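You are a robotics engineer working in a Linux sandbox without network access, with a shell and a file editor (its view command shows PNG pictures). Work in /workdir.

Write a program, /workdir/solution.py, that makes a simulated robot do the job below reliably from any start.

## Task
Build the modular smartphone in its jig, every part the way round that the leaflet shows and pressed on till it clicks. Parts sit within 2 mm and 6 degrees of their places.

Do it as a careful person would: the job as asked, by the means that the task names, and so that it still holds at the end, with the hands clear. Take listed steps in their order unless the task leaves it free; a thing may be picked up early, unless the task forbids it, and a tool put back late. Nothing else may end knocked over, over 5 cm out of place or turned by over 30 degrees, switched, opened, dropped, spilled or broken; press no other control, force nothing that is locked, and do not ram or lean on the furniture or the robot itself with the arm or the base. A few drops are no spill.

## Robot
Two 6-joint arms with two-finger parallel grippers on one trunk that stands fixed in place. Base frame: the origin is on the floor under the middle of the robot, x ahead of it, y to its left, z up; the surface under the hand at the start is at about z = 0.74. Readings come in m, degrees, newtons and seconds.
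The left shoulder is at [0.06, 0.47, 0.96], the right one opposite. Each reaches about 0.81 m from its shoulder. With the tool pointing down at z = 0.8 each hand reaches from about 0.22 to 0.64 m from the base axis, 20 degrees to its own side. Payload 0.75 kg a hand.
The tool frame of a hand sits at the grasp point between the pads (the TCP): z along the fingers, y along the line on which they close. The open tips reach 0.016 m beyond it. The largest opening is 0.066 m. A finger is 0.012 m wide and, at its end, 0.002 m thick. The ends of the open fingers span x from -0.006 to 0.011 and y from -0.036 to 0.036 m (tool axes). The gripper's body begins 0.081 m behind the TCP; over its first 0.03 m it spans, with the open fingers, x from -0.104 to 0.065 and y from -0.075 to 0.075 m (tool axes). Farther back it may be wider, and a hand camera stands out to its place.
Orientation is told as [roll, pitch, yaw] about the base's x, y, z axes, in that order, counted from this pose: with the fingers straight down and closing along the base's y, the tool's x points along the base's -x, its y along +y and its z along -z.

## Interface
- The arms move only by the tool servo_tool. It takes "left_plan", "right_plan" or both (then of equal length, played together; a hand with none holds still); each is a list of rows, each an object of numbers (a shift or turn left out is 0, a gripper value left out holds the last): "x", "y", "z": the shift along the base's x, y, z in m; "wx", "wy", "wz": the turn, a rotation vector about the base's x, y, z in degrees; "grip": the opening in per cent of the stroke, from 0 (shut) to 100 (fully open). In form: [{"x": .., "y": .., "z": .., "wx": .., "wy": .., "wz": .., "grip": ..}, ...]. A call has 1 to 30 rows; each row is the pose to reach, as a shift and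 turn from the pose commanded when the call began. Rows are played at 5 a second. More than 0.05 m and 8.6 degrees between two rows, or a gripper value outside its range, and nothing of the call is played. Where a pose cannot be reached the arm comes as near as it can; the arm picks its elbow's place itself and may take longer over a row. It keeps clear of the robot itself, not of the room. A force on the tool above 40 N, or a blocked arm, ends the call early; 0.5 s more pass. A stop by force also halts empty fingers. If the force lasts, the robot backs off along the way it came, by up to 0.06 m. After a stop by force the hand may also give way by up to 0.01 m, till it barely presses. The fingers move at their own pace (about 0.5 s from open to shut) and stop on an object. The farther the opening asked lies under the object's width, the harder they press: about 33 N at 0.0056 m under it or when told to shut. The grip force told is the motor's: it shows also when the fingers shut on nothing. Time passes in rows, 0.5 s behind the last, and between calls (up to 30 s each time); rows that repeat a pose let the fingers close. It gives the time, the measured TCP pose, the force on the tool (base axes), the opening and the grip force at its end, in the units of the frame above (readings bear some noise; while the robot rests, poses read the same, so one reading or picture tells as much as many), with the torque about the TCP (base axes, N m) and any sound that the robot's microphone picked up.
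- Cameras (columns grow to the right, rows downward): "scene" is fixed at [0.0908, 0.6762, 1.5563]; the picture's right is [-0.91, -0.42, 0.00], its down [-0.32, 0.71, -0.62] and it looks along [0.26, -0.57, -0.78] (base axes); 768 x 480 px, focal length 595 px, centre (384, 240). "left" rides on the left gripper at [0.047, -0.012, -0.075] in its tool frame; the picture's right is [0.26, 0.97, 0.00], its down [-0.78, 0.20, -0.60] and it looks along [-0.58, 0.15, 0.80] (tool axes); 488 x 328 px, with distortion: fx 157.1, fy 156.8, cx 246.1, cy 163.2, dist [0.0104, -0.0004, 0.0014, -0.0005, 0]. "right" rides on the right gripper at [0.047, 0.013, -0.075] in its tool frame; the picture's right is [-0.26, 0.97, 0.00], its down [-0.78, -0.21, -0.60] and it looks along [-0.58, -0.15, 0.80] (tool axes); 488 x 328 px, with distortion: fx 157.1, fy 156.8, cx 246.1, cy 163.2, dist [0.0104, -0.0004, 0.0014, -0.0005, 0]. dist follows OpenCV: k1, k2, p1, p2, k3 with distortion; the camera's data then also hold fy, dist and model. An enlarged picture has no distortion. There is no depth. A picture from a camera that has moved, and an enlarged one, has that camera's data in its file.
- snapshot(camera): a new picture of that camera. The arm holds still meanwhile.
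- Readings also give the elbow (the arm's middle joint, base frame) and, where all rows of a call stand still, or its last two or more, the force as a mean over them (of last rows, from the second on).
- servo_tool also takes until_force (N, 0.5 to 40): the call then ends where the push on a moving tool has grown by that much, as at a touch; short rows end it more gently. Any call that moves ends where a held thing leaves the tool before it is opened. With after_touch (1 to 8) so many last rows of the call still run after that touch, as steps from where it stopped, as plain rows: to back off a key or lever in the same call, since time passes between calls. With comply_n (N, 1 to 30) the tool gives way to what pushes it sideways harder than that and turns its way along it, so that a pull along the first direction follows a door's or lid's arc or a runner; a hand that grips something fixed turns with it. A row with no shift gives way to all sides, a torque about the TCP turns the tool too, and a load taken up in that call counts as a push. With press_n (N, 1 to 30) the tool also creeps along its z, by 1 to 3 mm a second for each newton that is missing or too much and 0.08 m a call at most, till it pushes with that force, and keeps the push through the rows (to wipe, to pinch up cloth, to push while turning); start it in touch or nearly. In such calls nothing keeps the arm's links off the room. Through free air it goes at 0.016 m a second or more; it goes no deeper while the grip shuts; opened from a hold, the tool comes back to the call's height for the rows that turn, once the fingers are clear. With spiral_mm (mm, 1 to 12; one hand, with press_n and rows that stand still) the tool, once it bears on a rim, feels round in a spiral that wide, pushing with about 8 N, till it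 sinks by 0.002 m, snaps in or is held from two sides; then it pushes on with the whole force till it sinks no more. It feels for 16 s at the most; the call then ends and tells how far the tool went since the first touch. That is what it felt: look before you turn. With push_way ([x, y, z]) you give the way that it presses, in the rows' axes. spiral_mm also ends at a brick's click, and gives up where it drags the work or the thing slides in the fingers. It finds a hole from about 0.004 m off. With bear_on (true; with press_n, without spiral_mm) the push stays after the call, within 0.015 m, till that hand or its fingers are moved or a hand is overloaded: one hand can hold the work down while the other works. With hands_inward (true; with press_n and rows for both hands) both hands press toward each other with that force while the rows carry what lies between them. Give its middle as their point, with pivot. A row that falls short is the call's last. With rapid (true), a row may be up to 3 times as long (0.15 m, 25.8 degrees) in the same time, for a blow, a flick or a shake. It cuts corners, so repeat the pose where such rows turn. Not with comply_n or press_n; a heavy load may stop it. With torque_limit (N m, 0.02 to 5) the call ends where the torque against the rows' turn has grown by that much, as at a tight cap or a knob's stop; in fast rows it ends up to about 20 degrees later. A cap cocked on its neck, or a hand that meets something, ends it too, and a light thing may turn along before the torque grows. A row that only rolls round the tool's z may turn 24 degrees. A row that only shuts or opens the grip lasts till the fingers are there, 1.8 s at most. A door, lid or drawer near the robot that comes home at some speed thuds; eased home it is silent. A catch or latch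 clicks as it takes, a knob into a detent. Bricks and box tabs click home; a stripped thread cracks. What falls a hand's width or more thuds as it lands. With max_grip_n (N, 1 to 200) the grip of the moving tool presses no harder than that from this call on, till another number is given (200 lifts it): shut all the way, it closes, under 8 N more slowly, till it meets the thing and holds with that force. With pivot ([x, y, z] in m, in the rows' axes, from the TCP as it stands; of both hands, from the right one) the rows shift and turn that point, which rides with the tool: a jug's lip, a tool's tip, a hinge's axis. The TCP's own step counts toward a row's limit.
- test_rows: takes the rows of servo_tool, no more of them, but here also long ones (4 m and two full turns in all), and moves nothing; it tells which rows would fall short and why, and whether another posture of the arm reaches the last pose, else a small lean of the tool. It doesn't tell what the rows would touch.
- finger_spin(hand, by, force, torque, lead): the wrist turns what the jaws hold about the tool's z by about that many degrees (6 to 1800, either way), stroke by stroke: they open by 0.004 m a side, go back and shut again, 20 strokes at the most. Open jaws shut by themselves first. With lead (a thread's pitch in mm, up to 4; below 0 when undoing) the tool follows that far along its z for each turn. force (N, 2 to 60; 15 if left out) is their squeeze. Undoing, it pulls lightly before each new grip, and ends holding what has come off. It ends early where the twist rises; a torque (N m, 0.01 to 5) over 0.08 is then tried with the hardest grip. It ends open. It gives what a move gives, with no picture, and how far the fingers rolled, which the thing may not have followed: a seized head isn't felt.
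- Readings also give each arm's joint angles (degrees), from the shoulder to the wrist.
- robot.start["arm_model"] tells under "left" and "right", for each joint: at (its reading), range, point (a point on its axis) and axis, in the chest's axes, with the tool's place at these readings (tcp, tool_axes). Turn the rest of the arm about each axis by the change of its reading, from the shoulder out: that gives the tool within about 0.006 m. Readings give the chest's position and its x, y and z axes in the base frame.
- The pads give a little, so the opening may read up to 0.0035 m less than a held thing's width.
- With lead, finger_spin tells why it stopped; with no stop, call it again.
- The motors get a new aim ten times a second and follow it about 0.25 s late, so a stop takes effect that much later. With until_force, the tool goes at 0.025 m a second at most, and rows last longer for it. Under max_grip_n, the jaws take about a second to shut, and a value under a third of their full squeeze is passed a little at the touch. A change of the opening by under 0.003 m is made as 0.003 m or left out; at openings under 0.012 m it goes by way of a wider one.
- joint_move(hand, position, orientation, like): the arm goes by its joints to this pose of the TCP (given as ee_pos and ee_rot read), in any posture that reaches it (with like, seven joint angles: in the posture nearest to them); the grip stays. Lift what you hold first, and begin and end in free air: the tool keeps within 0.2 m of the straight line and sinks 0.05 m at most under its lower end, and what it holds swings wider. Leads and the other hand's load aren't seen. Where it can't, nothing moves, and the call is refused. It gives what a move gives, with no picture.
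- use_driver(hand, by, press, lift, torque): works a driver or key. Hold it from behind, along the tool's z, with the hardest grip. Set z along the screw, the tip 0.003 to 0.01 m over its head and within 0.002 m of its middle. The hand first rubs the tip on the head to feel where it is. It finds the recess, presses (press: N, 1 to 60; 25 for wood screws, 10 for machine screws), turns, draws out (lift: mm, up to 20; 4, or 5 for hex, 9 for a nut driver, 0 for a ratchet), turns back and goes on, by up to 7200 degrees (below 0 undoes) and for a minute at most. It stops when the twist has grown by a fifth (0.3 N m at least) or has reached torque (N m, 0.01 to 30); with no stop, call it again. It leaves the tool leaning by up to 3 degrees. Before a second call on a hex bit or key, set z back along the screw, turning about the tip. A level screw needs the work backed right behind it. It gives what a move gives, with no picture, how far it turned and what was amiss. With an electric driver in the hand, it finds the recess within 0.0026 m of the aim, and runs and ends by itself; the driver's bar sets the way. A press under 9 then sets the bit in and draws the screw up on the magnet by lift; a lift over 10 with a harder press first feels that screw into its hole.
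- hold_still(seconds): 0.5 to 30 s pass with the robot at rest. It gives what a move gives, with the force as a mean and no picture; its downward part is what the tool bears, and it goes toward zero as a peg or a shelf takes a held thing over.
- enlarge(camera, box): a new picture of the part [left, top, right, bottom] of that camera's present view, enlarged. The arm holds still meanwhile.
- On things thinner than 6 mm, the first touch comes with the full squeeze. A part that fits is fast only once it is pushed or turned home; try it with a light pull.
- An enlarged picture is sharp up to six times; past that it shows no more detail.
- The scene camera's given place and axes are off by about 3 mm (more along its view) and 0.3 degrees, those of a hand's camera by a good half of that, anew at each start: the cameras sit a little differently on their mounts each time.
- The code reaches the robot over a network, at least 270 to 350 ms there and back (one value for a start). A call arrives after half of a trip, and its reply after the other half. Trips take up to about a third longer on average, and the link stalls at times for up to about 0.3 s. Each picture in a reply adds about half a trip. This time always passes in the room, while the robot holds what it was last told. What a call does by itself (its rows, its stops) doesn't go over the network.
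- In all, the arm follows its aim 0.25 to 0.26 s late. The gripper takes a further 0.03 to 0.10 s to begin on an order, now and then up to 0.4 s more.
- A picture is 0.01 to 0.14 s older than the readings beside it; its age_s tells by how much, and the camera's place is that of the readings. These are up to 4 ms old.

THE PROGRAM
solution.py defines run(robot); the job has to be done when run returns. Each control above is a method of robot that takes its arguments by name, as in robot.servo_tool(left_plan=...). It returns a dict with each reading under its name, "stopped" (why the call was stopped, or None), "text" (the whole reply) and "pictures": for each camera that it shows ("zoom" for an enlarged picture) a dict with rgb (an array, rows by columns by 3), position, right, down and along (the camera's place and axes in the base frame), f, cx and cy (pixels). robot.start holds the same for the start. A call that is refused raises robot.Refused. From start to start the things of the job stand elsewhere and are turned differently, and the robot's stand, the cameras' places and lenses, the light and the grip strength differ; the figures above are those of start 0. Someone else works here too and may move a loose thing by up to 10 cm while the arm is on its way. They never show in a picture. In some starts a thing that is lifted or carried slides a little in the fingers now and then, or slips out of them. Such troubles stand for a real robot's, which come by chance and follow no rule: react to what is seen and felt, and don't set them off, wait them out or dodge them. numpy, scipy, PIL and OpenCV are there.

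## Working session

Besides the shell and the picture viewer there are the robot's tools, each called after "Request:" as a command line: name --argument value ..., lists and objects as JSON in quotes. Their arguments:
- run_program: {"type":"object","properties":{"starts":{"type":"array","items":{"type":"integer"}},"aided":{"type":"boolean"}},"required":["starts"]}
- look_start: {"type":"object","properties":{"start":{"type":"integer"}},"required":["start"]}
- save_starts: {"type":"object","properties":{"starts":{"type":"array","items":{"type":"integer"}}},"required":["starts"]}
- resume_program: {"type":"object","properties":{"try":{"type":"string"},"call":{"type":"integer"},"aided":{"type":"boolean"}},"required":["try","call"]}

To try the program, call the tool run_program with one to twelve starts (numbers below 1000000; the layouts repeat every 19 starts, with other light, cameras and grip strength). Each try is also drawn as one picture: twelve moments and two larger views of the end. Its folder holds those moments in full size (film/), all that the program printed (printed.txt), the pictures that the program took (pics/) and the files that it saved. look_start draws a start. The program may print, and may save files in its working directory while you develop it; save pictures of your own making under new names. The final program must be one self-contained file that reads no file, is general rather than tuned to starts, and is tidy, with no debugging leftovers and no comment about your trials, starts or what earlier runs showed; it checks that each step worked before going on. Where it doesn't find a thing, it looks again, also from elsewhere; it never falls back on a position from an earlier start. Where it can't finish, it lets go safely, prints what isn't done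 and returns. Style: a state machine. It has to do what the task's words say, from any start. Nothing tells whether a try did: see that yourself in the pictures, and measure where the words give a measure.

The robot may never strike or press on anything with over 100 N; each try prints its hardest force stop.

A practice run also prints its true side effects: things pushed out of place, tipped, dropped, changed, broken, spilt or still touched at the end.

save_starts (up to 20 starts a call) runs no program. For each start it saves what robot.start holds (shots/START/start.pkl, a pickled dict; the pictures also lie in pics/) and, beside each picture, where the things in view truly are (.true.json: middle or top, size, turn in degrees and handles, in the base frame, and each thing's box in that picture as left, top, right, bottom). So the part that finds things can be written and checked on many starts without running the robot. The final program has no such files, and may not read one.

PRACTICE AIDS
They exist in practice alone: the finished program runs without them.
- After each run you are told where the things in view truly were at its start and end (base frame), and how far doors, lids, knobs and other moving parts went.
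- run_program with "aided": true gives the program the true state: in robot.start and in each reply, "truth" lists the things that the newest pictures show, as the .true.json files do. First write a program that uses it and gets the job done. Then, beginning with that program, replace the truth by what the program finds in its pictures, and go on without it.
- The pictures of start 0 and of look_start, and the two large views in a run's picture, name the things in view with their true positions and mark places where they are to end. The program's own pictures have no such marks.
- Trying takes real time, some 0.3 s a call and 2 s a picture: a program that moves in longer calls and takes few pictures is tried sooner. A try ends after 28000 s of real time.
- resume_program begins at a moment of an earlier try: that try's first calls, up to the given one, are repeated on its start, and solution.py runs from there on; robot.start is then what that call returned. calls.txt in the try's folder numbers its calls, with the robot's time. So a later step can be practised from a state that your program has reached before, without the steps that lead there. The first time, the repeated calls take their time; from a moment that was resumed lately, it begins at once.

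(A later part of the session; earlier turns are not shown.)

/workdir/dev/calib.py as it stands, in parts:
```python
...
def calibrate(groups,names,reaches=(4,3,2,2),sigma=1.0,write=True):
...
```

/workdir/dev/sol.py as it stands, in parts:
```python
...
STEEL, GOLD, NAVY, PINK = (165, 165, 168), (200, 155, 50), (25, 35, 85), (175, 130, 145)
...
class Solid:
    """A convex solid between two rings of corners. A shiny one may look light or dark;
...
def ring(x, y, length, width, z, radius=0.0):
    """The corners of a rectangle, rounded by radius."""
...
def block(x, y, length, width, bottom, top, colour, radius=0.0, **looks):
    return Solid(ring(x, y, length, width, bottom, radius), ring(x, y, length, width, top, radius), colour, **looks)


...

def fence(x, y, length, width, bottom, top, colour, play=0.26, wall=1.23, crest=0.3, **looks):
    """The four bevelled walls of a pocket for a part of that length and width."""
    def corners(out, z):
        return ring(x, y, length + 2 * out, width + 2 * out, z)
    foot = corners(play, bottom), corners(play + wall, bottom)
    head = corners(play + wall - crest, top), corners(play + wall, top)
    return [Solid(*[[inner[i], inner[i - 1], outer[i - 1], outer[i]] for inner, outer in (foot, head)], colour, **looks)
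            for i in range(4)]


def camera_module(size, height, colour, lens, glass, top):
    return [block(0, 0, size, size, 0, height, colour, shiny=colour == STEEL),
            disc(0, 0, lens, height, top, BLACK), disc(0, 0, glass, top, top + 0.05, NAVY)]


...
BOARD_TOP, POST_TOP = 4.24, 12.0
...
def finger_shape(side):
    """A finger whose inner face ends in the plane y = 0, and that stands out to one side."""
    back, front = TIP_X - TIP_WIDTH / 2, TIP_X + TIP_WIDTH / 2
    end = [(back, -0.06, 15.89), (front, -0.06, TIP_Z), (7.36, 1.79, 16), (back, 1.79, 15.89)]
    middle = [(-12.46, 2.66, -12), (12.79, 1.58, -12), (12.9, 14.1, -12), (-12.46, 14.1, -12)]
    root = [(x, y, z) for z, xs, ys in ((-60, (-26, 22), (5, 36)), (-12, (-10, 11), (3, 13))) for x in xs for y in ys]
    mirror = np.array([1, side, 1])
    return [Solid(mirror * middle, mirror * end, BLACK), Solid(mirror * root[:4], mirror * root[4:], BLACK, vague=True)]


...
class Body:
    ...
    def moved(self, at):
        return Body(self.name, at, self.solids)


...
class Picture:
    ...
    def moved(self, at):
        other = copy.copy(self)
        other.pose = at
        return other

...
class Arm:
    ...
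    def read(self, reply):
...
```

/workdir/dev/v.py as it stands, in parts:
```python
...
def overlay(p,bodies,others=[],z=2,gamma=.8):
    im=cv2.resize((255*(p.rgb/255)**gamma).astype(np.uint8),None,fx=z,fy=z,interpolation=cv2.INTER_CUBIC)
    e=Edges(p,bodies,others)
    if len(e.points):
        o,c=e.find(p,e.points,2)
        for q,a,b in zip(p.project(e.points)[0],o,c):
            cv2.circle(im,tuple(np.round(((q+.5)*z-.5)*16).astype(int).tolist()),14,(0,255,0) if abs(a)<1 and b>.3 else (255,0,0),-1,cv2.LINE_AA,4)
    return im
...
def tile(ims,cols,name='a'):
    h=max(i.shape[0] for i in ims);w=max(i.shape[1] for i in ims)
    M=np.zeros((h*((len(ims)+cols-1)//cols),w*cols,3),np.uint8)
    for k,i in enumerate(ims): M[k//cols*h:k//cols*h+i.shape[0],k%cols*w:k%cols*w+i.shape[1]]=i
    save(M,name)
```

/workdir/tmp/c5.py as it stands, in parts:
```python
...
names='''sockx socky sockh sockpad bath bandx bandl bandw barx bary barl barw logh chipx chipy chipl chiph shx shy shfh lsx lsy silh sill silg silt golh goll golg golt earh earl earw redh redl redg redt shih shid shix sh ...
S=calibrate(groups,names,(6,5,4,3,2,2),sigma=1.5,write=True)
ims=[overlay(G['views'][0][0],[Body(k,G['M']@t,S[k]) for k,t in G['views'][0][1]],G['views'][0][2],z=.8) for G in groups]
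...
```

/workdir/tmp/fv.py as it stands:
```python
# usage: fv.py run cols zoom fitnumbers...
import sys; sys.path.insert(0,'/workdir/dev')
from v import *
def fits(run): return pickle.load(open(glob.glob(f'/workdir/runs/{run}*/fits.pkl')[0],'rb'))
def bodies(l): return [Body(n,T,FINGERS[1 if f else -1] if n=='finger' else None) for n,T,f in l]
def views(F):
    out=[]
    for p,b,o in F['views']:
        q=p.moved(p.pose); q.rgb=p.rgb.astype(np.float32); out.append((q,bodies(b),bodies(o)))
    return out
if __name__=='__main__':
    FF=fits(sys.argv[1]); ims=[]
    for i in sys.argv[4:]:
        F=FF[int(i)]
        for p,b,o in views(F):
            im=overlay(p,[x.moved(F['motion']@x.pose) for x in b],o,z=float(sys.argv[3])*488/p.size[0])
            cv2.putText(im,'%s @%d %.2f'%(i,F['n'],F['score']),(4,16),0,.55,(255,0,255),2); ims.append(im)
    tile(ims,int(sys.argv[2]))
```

View /workdir/tmp/b.png

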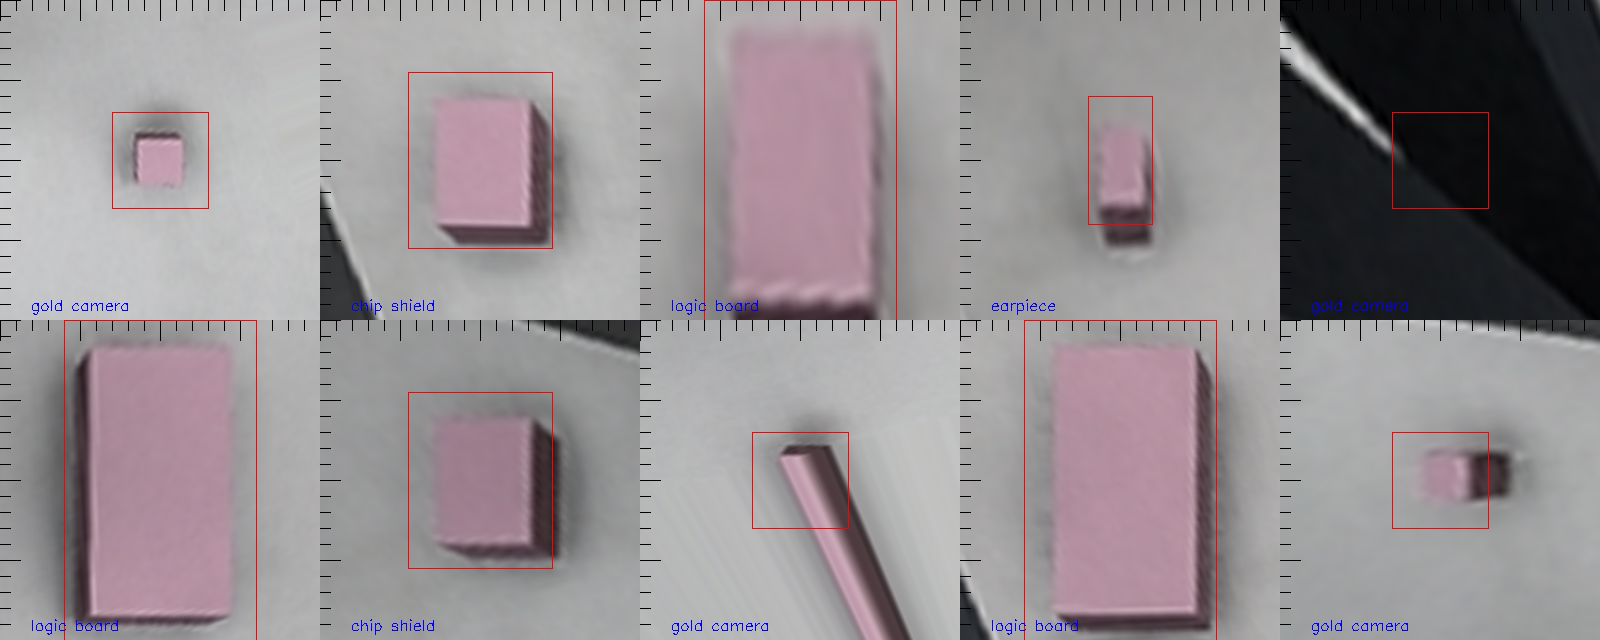

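View /workdir/tmp/a.png

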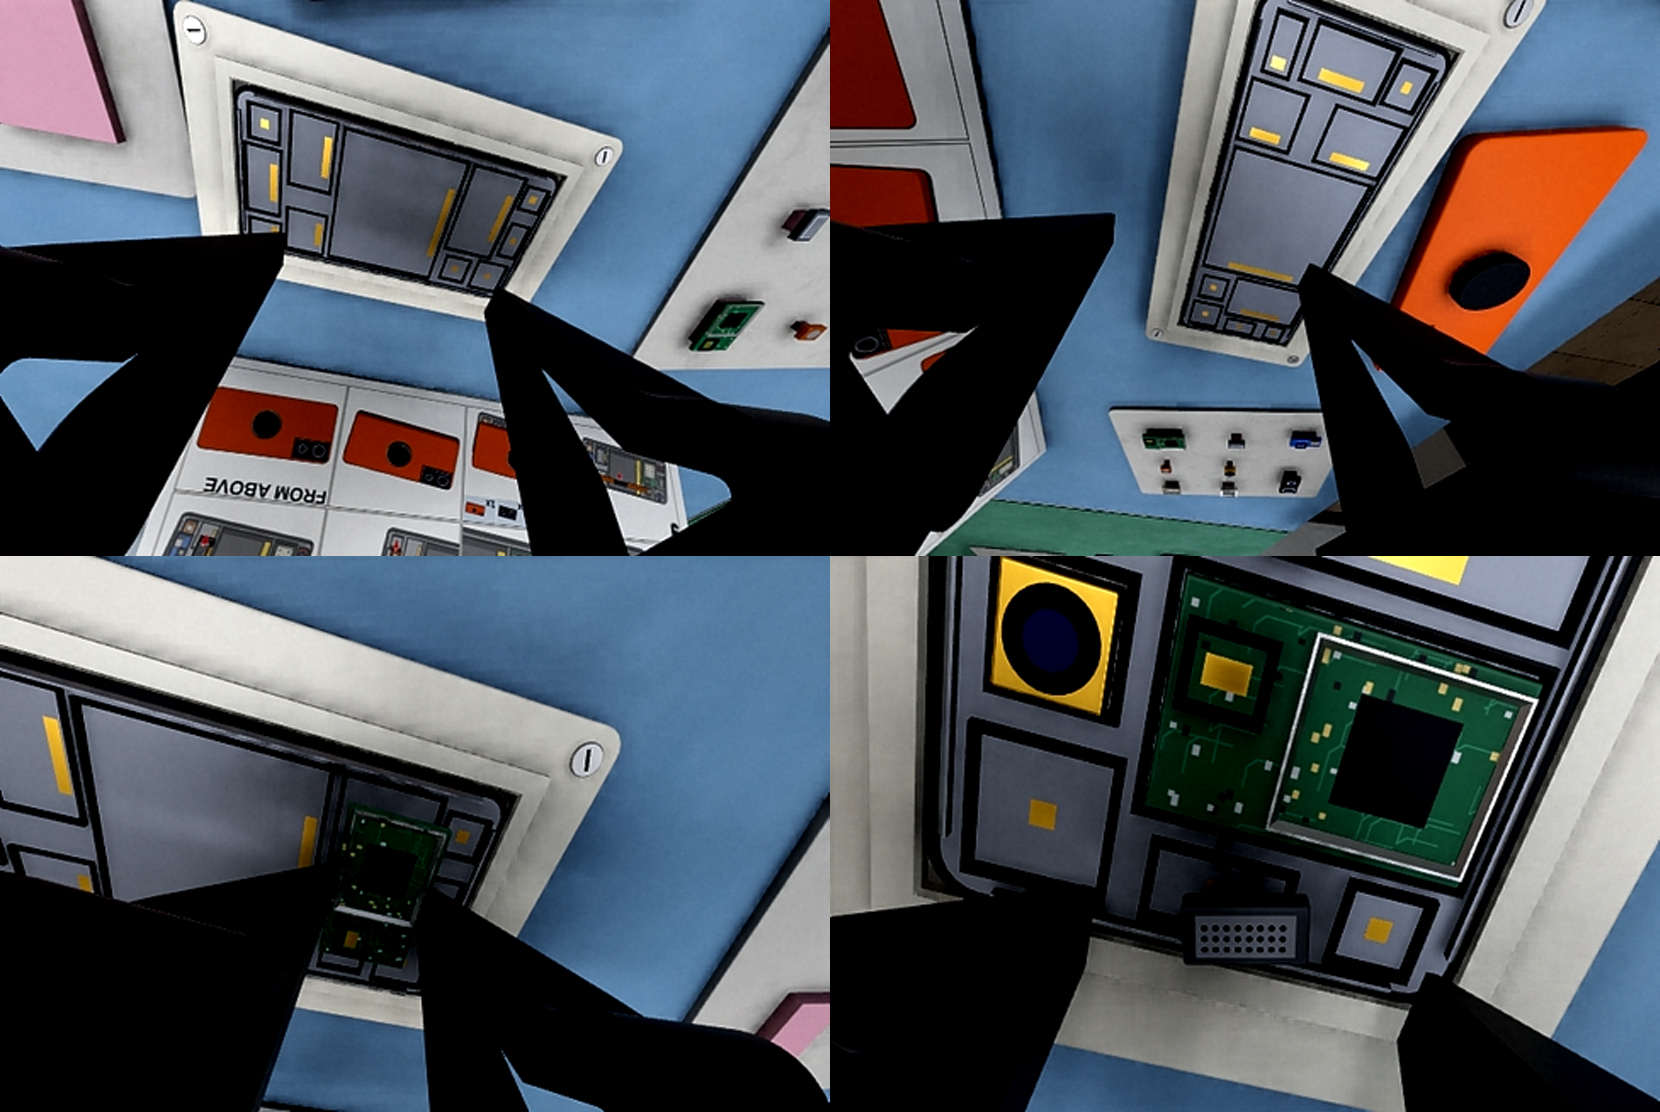

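```bash
cd /workdir; python - <<'E'
s=open('dev/p1_models.tpl').read()
s=s.replace('''        posts = [(x - 50, y, 8, 16), (x + 50, y, 8, 16)] if part == "flex strip" else [(x, y, length - 4, width - 4)]
        solids += [block(*post, BOARD_TOP, POST_TOP, PINK, vague=True) for post in posts]''','''        if part == "flex strip":
            solids += [block(x + end, y, 8, 16, BOARD_TOP, POST_TOP, PINK, vague=True) for end in (-50, 50)]
        else:
            solids.append(block(x, y, max(length - 6, 5), max(width - 6, 5), BOARD_TOP, POST_TOP, PINK))''')
open('dev/p1_models.tpl','w').write(s)
E
cat > tmp/c8.py <<'E'
import sys; sys.path.insert(0,'/workdir/dev'); sys.path.insert(0,'/workdir/tmp')
from fv import *
from calib import calibrate
FF=fits('019'); G=[]
for i in (1,2,6,7,8,10,12,17,18,21,23,28,29,34):
    F=FF[i]; p,b,o=views(F)[0]
    G.append(dict(views=[(p,[(x.name,x.pose) for x in b[:1]],o+[x.moved(F['motion']@x.pose) for x in b[1:]])],frame=b[0].pose,doubt=(5,5,5,3,3,3),M=F['motion']))
S=calibrate(G,'jigz rimz jigl jigw jigr nestl nestw frr flol flow flor wallh play wall crest floorh padw padin padf p1x p1y p2x p2y p3x p3y p4x p4y p5x p5y p6x p6y p7x p7y p8x p8y p9x p9y pax pay'.split(),(3,2,2),write=False)
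print([round(g['score'],2) for g in G])
ims=[]
for g in [G[i] for i in(0,2,6,13)]:
    p,b,o=g['views'][0]; ims.append(overlay(p,[Body(k,g['M']@T,S[k]) for k,T in b],o,z=1.7))
tile(ims,2)
E
python tmp/c8.py
```

```text
reach 3 score 0.883 min 0.771
reach 2 score 0.912 min 0.829
reach 2 score 0.918 min 0.848
jigz -4.55>-4.70(0.06), rimz -0.43>-0.58(0.04), jigl 195.71>195.75(0.13), jigw 111.81>112.10(0.05), jigr 5.99>6.06(0.15), nestl 154.07>154.05(0.08), nestw 74.09>74.39(0.03), frr 7.32>7.17(0.17), flol 148.08>148.31(0.14), flow 68.19>68.58(0.17), flor 5.1>5.38(0.27), wallh 2.14>1.82(0.02), play 0.26>0.26(0.01), wall 1.23>1.27(0.01), crest 0.3>0.03(0.01), floorh 17>16.04(0.94), padw 3.09>3.08(0.02), padin 2.5>2.51(0.01), padf 0.6>0.60(0.00), p1x -45>-45.05(0.01), p1y -10>-10.14(0.01), p2x -62>-62.08(0.02), p2y 22>21.89(0.01), p3x -42>-42.07(0.02), p3y 22>21.93(0.01), p4x -66.5>-66.72(0.03), p4y -1>-1.17(0.02), p5x -66>-66.15(0.03), p5y -23>-23.26(0.02), p6x 63>63.09(0.07), p6y -24>-24.29(0.10), p7x 62.5>62.55(0.09), p7y 24>24.03(0.10), p8x 63.5>63.55(0.06), p8y 0>-0.01(0.10), p9x 42>42.04(0.06), p9y 20.5>20.60(0.08), pax 42>42.09(0.05), pay -17>-17.14(0.07)
[np.float64(0.94), np.float64(0.95), np.float64(0.85), np.float64(0.96), np.float64(0.95), np.float64(0.9), np.float64(0.93), np.float64(0.91), np.float64(0.87), np.float64(0.85), np.float64(0.87), np.float64(0.94), np.float64(0.96), np.float64(0.98)]
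```

View /workdir/tmp/a.png

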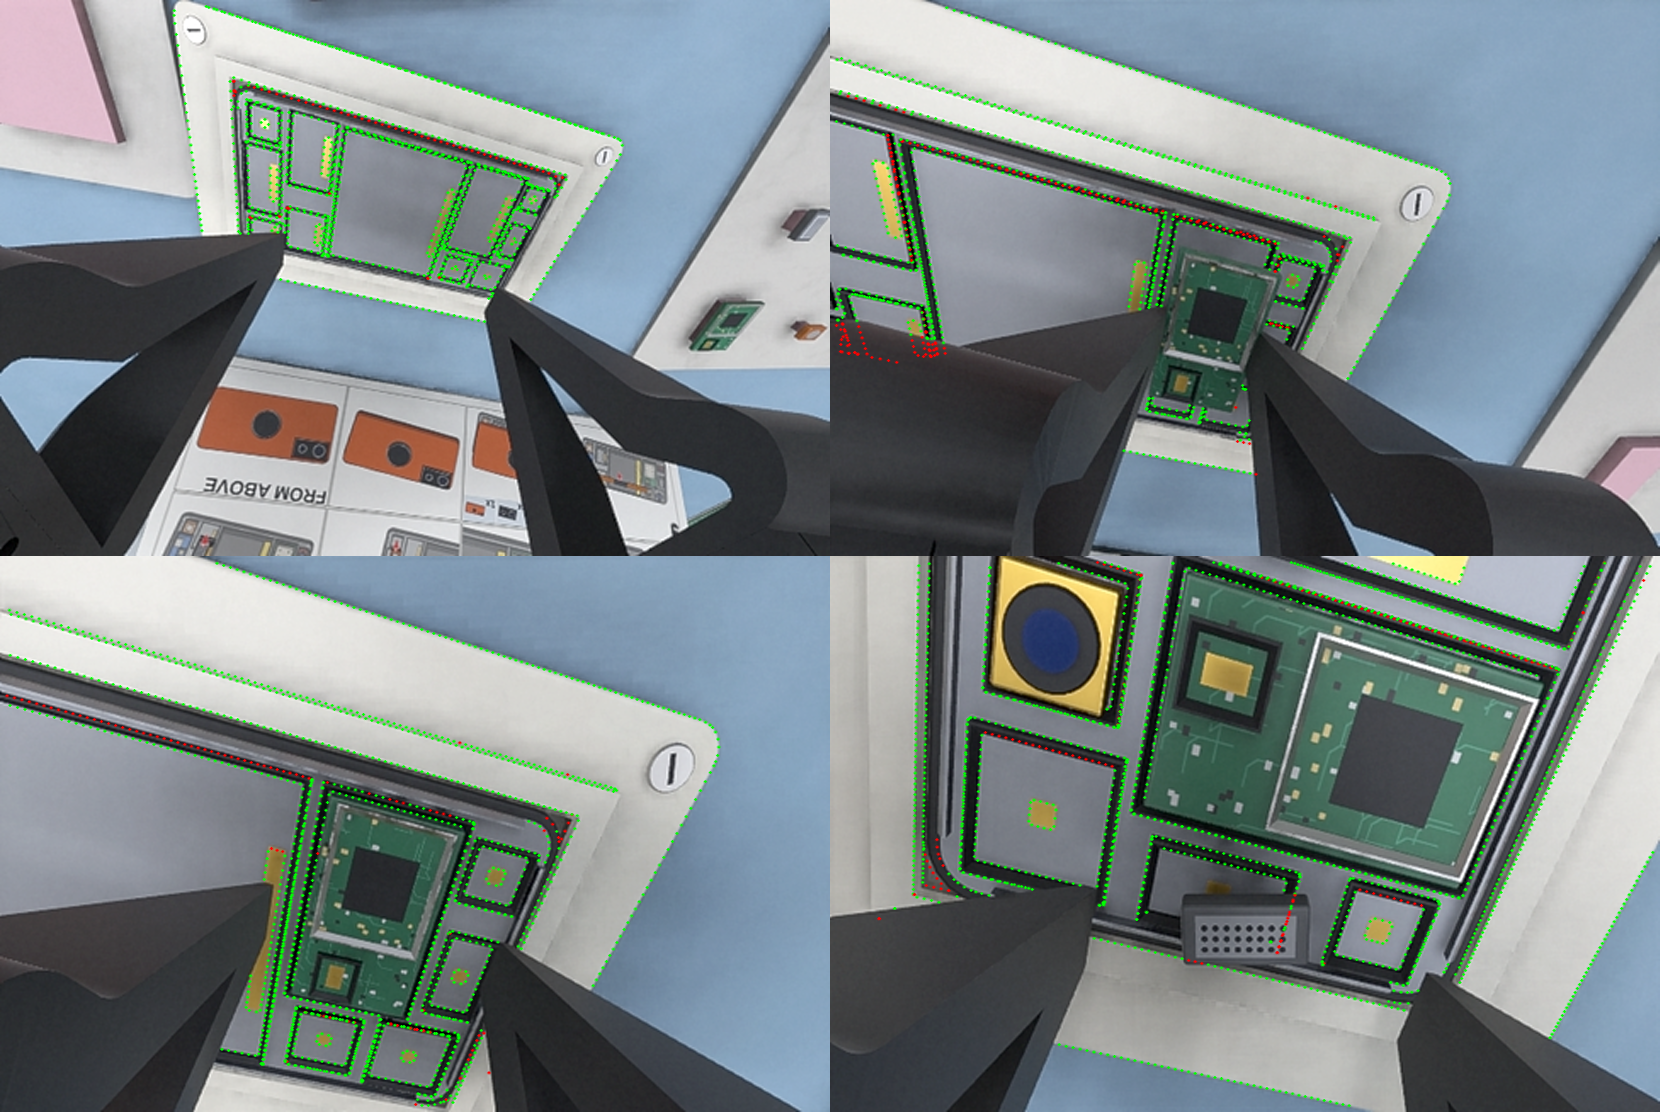

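```bash
cd /workdir; python - <<'E'
s=open('dev/p1_models.tpl').read()
a=s.index('def fence('); b=s.index('def camera_module')
s=s[:a]+'''def fence(x, y, length, width, bottom, top, colour, play=<play=0.26>, wall=<wall=1.25>, bevel=<bevel=1.1>, **looks):
    """The four bevelled walls of a pocket for a part of that length and width."""
    section = (play, bottom), (play, top - bevel), (play + wall, top), (play + wall, bottom)
    corners = np.stack([ring(x, y, length + 2 * out, width + 2 * out, z) for out, z in section], axis=1)
    return [Solid(corners[i - 1], corners[i], colour, **looks) for i in range(4)]


'''+s[b:]
s=s.replace("CREAM, 0, <rimw=5.32>, <rimw>)","CREAM, 0, <rimw=5.32>, 0)")
s=s.replace("((-60, (-26, 22), (5, 36)), (-12, (-10, 11), (3, 13)))","((-60, (-26, 30), (4, 42)), (-20, (-12, 16), (3, 24)))")
open('dev/p1_models.tpl','w').write(s)
s=open('tmp/c8.py').read()
a=s.index("'jigz"); b=s.index(".split()")
s=s[:a]+"'jigz rimz jigl jigw jigr nestl nestw rimw frr flol flow flor wallh play wall bevel padw padin'"+s[b:]
s=s.replace('write=False','write=True').replace('(3,2,2)','(3,2,2,2)').replace("overlay(p,[Body(k,g['M']@T,S[k]) for k,T in b],o,z=1.7)","overlay(p,[Body(k,g['M']@T,S[k]) for k,T in b],o,z=1.7)")
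open('tmp/c8.py','w').write(s)
E
python tmp/c8.py
```

```text
reach 3 score 0.935 min 0.852
reach 2 score 0.937 min 0.869
reach 2 score 0.933 min 0.874
reach 2 score 0.935 min 0.871
jigz -4.55>-4.33(0.06), rimz -0.43>-0.42(0.04), jigl 195.71>195.12(0.11), jigw 111.81>111.64(0.04), jigr 5.99>6.02(0.15), nestl 154.07>153.74(0.06), nestw 74.09>74.22(0.02), rimw 5.32>5.18(0.01), frr 7.32>7.56(0.15), flol 148.08>148.03(0.14), flow 68.19>68.25(0.15), flor 5.1>5.23(0.26), wallh 2.14>1.70(0.03), play 0.26>0.24(0.01), wall 1.25>1.28(0.01), bevel 1.1>1.13(0.03), padw 3.09>3.07(0.02), padin 2.5>2.52(0.01)
[np.float64(0.95), np.float64(0.96), np.float64(0.91), np.float64(0.96), np.float64(0.95), np.float64(0.91), np.float64(0.97), np.float64(0.92), np.float64(0.87), np.float64(0.91), np.float64(0.9), np.float64(0.94), np.float64(0.96), np.float64(0.98)]
```

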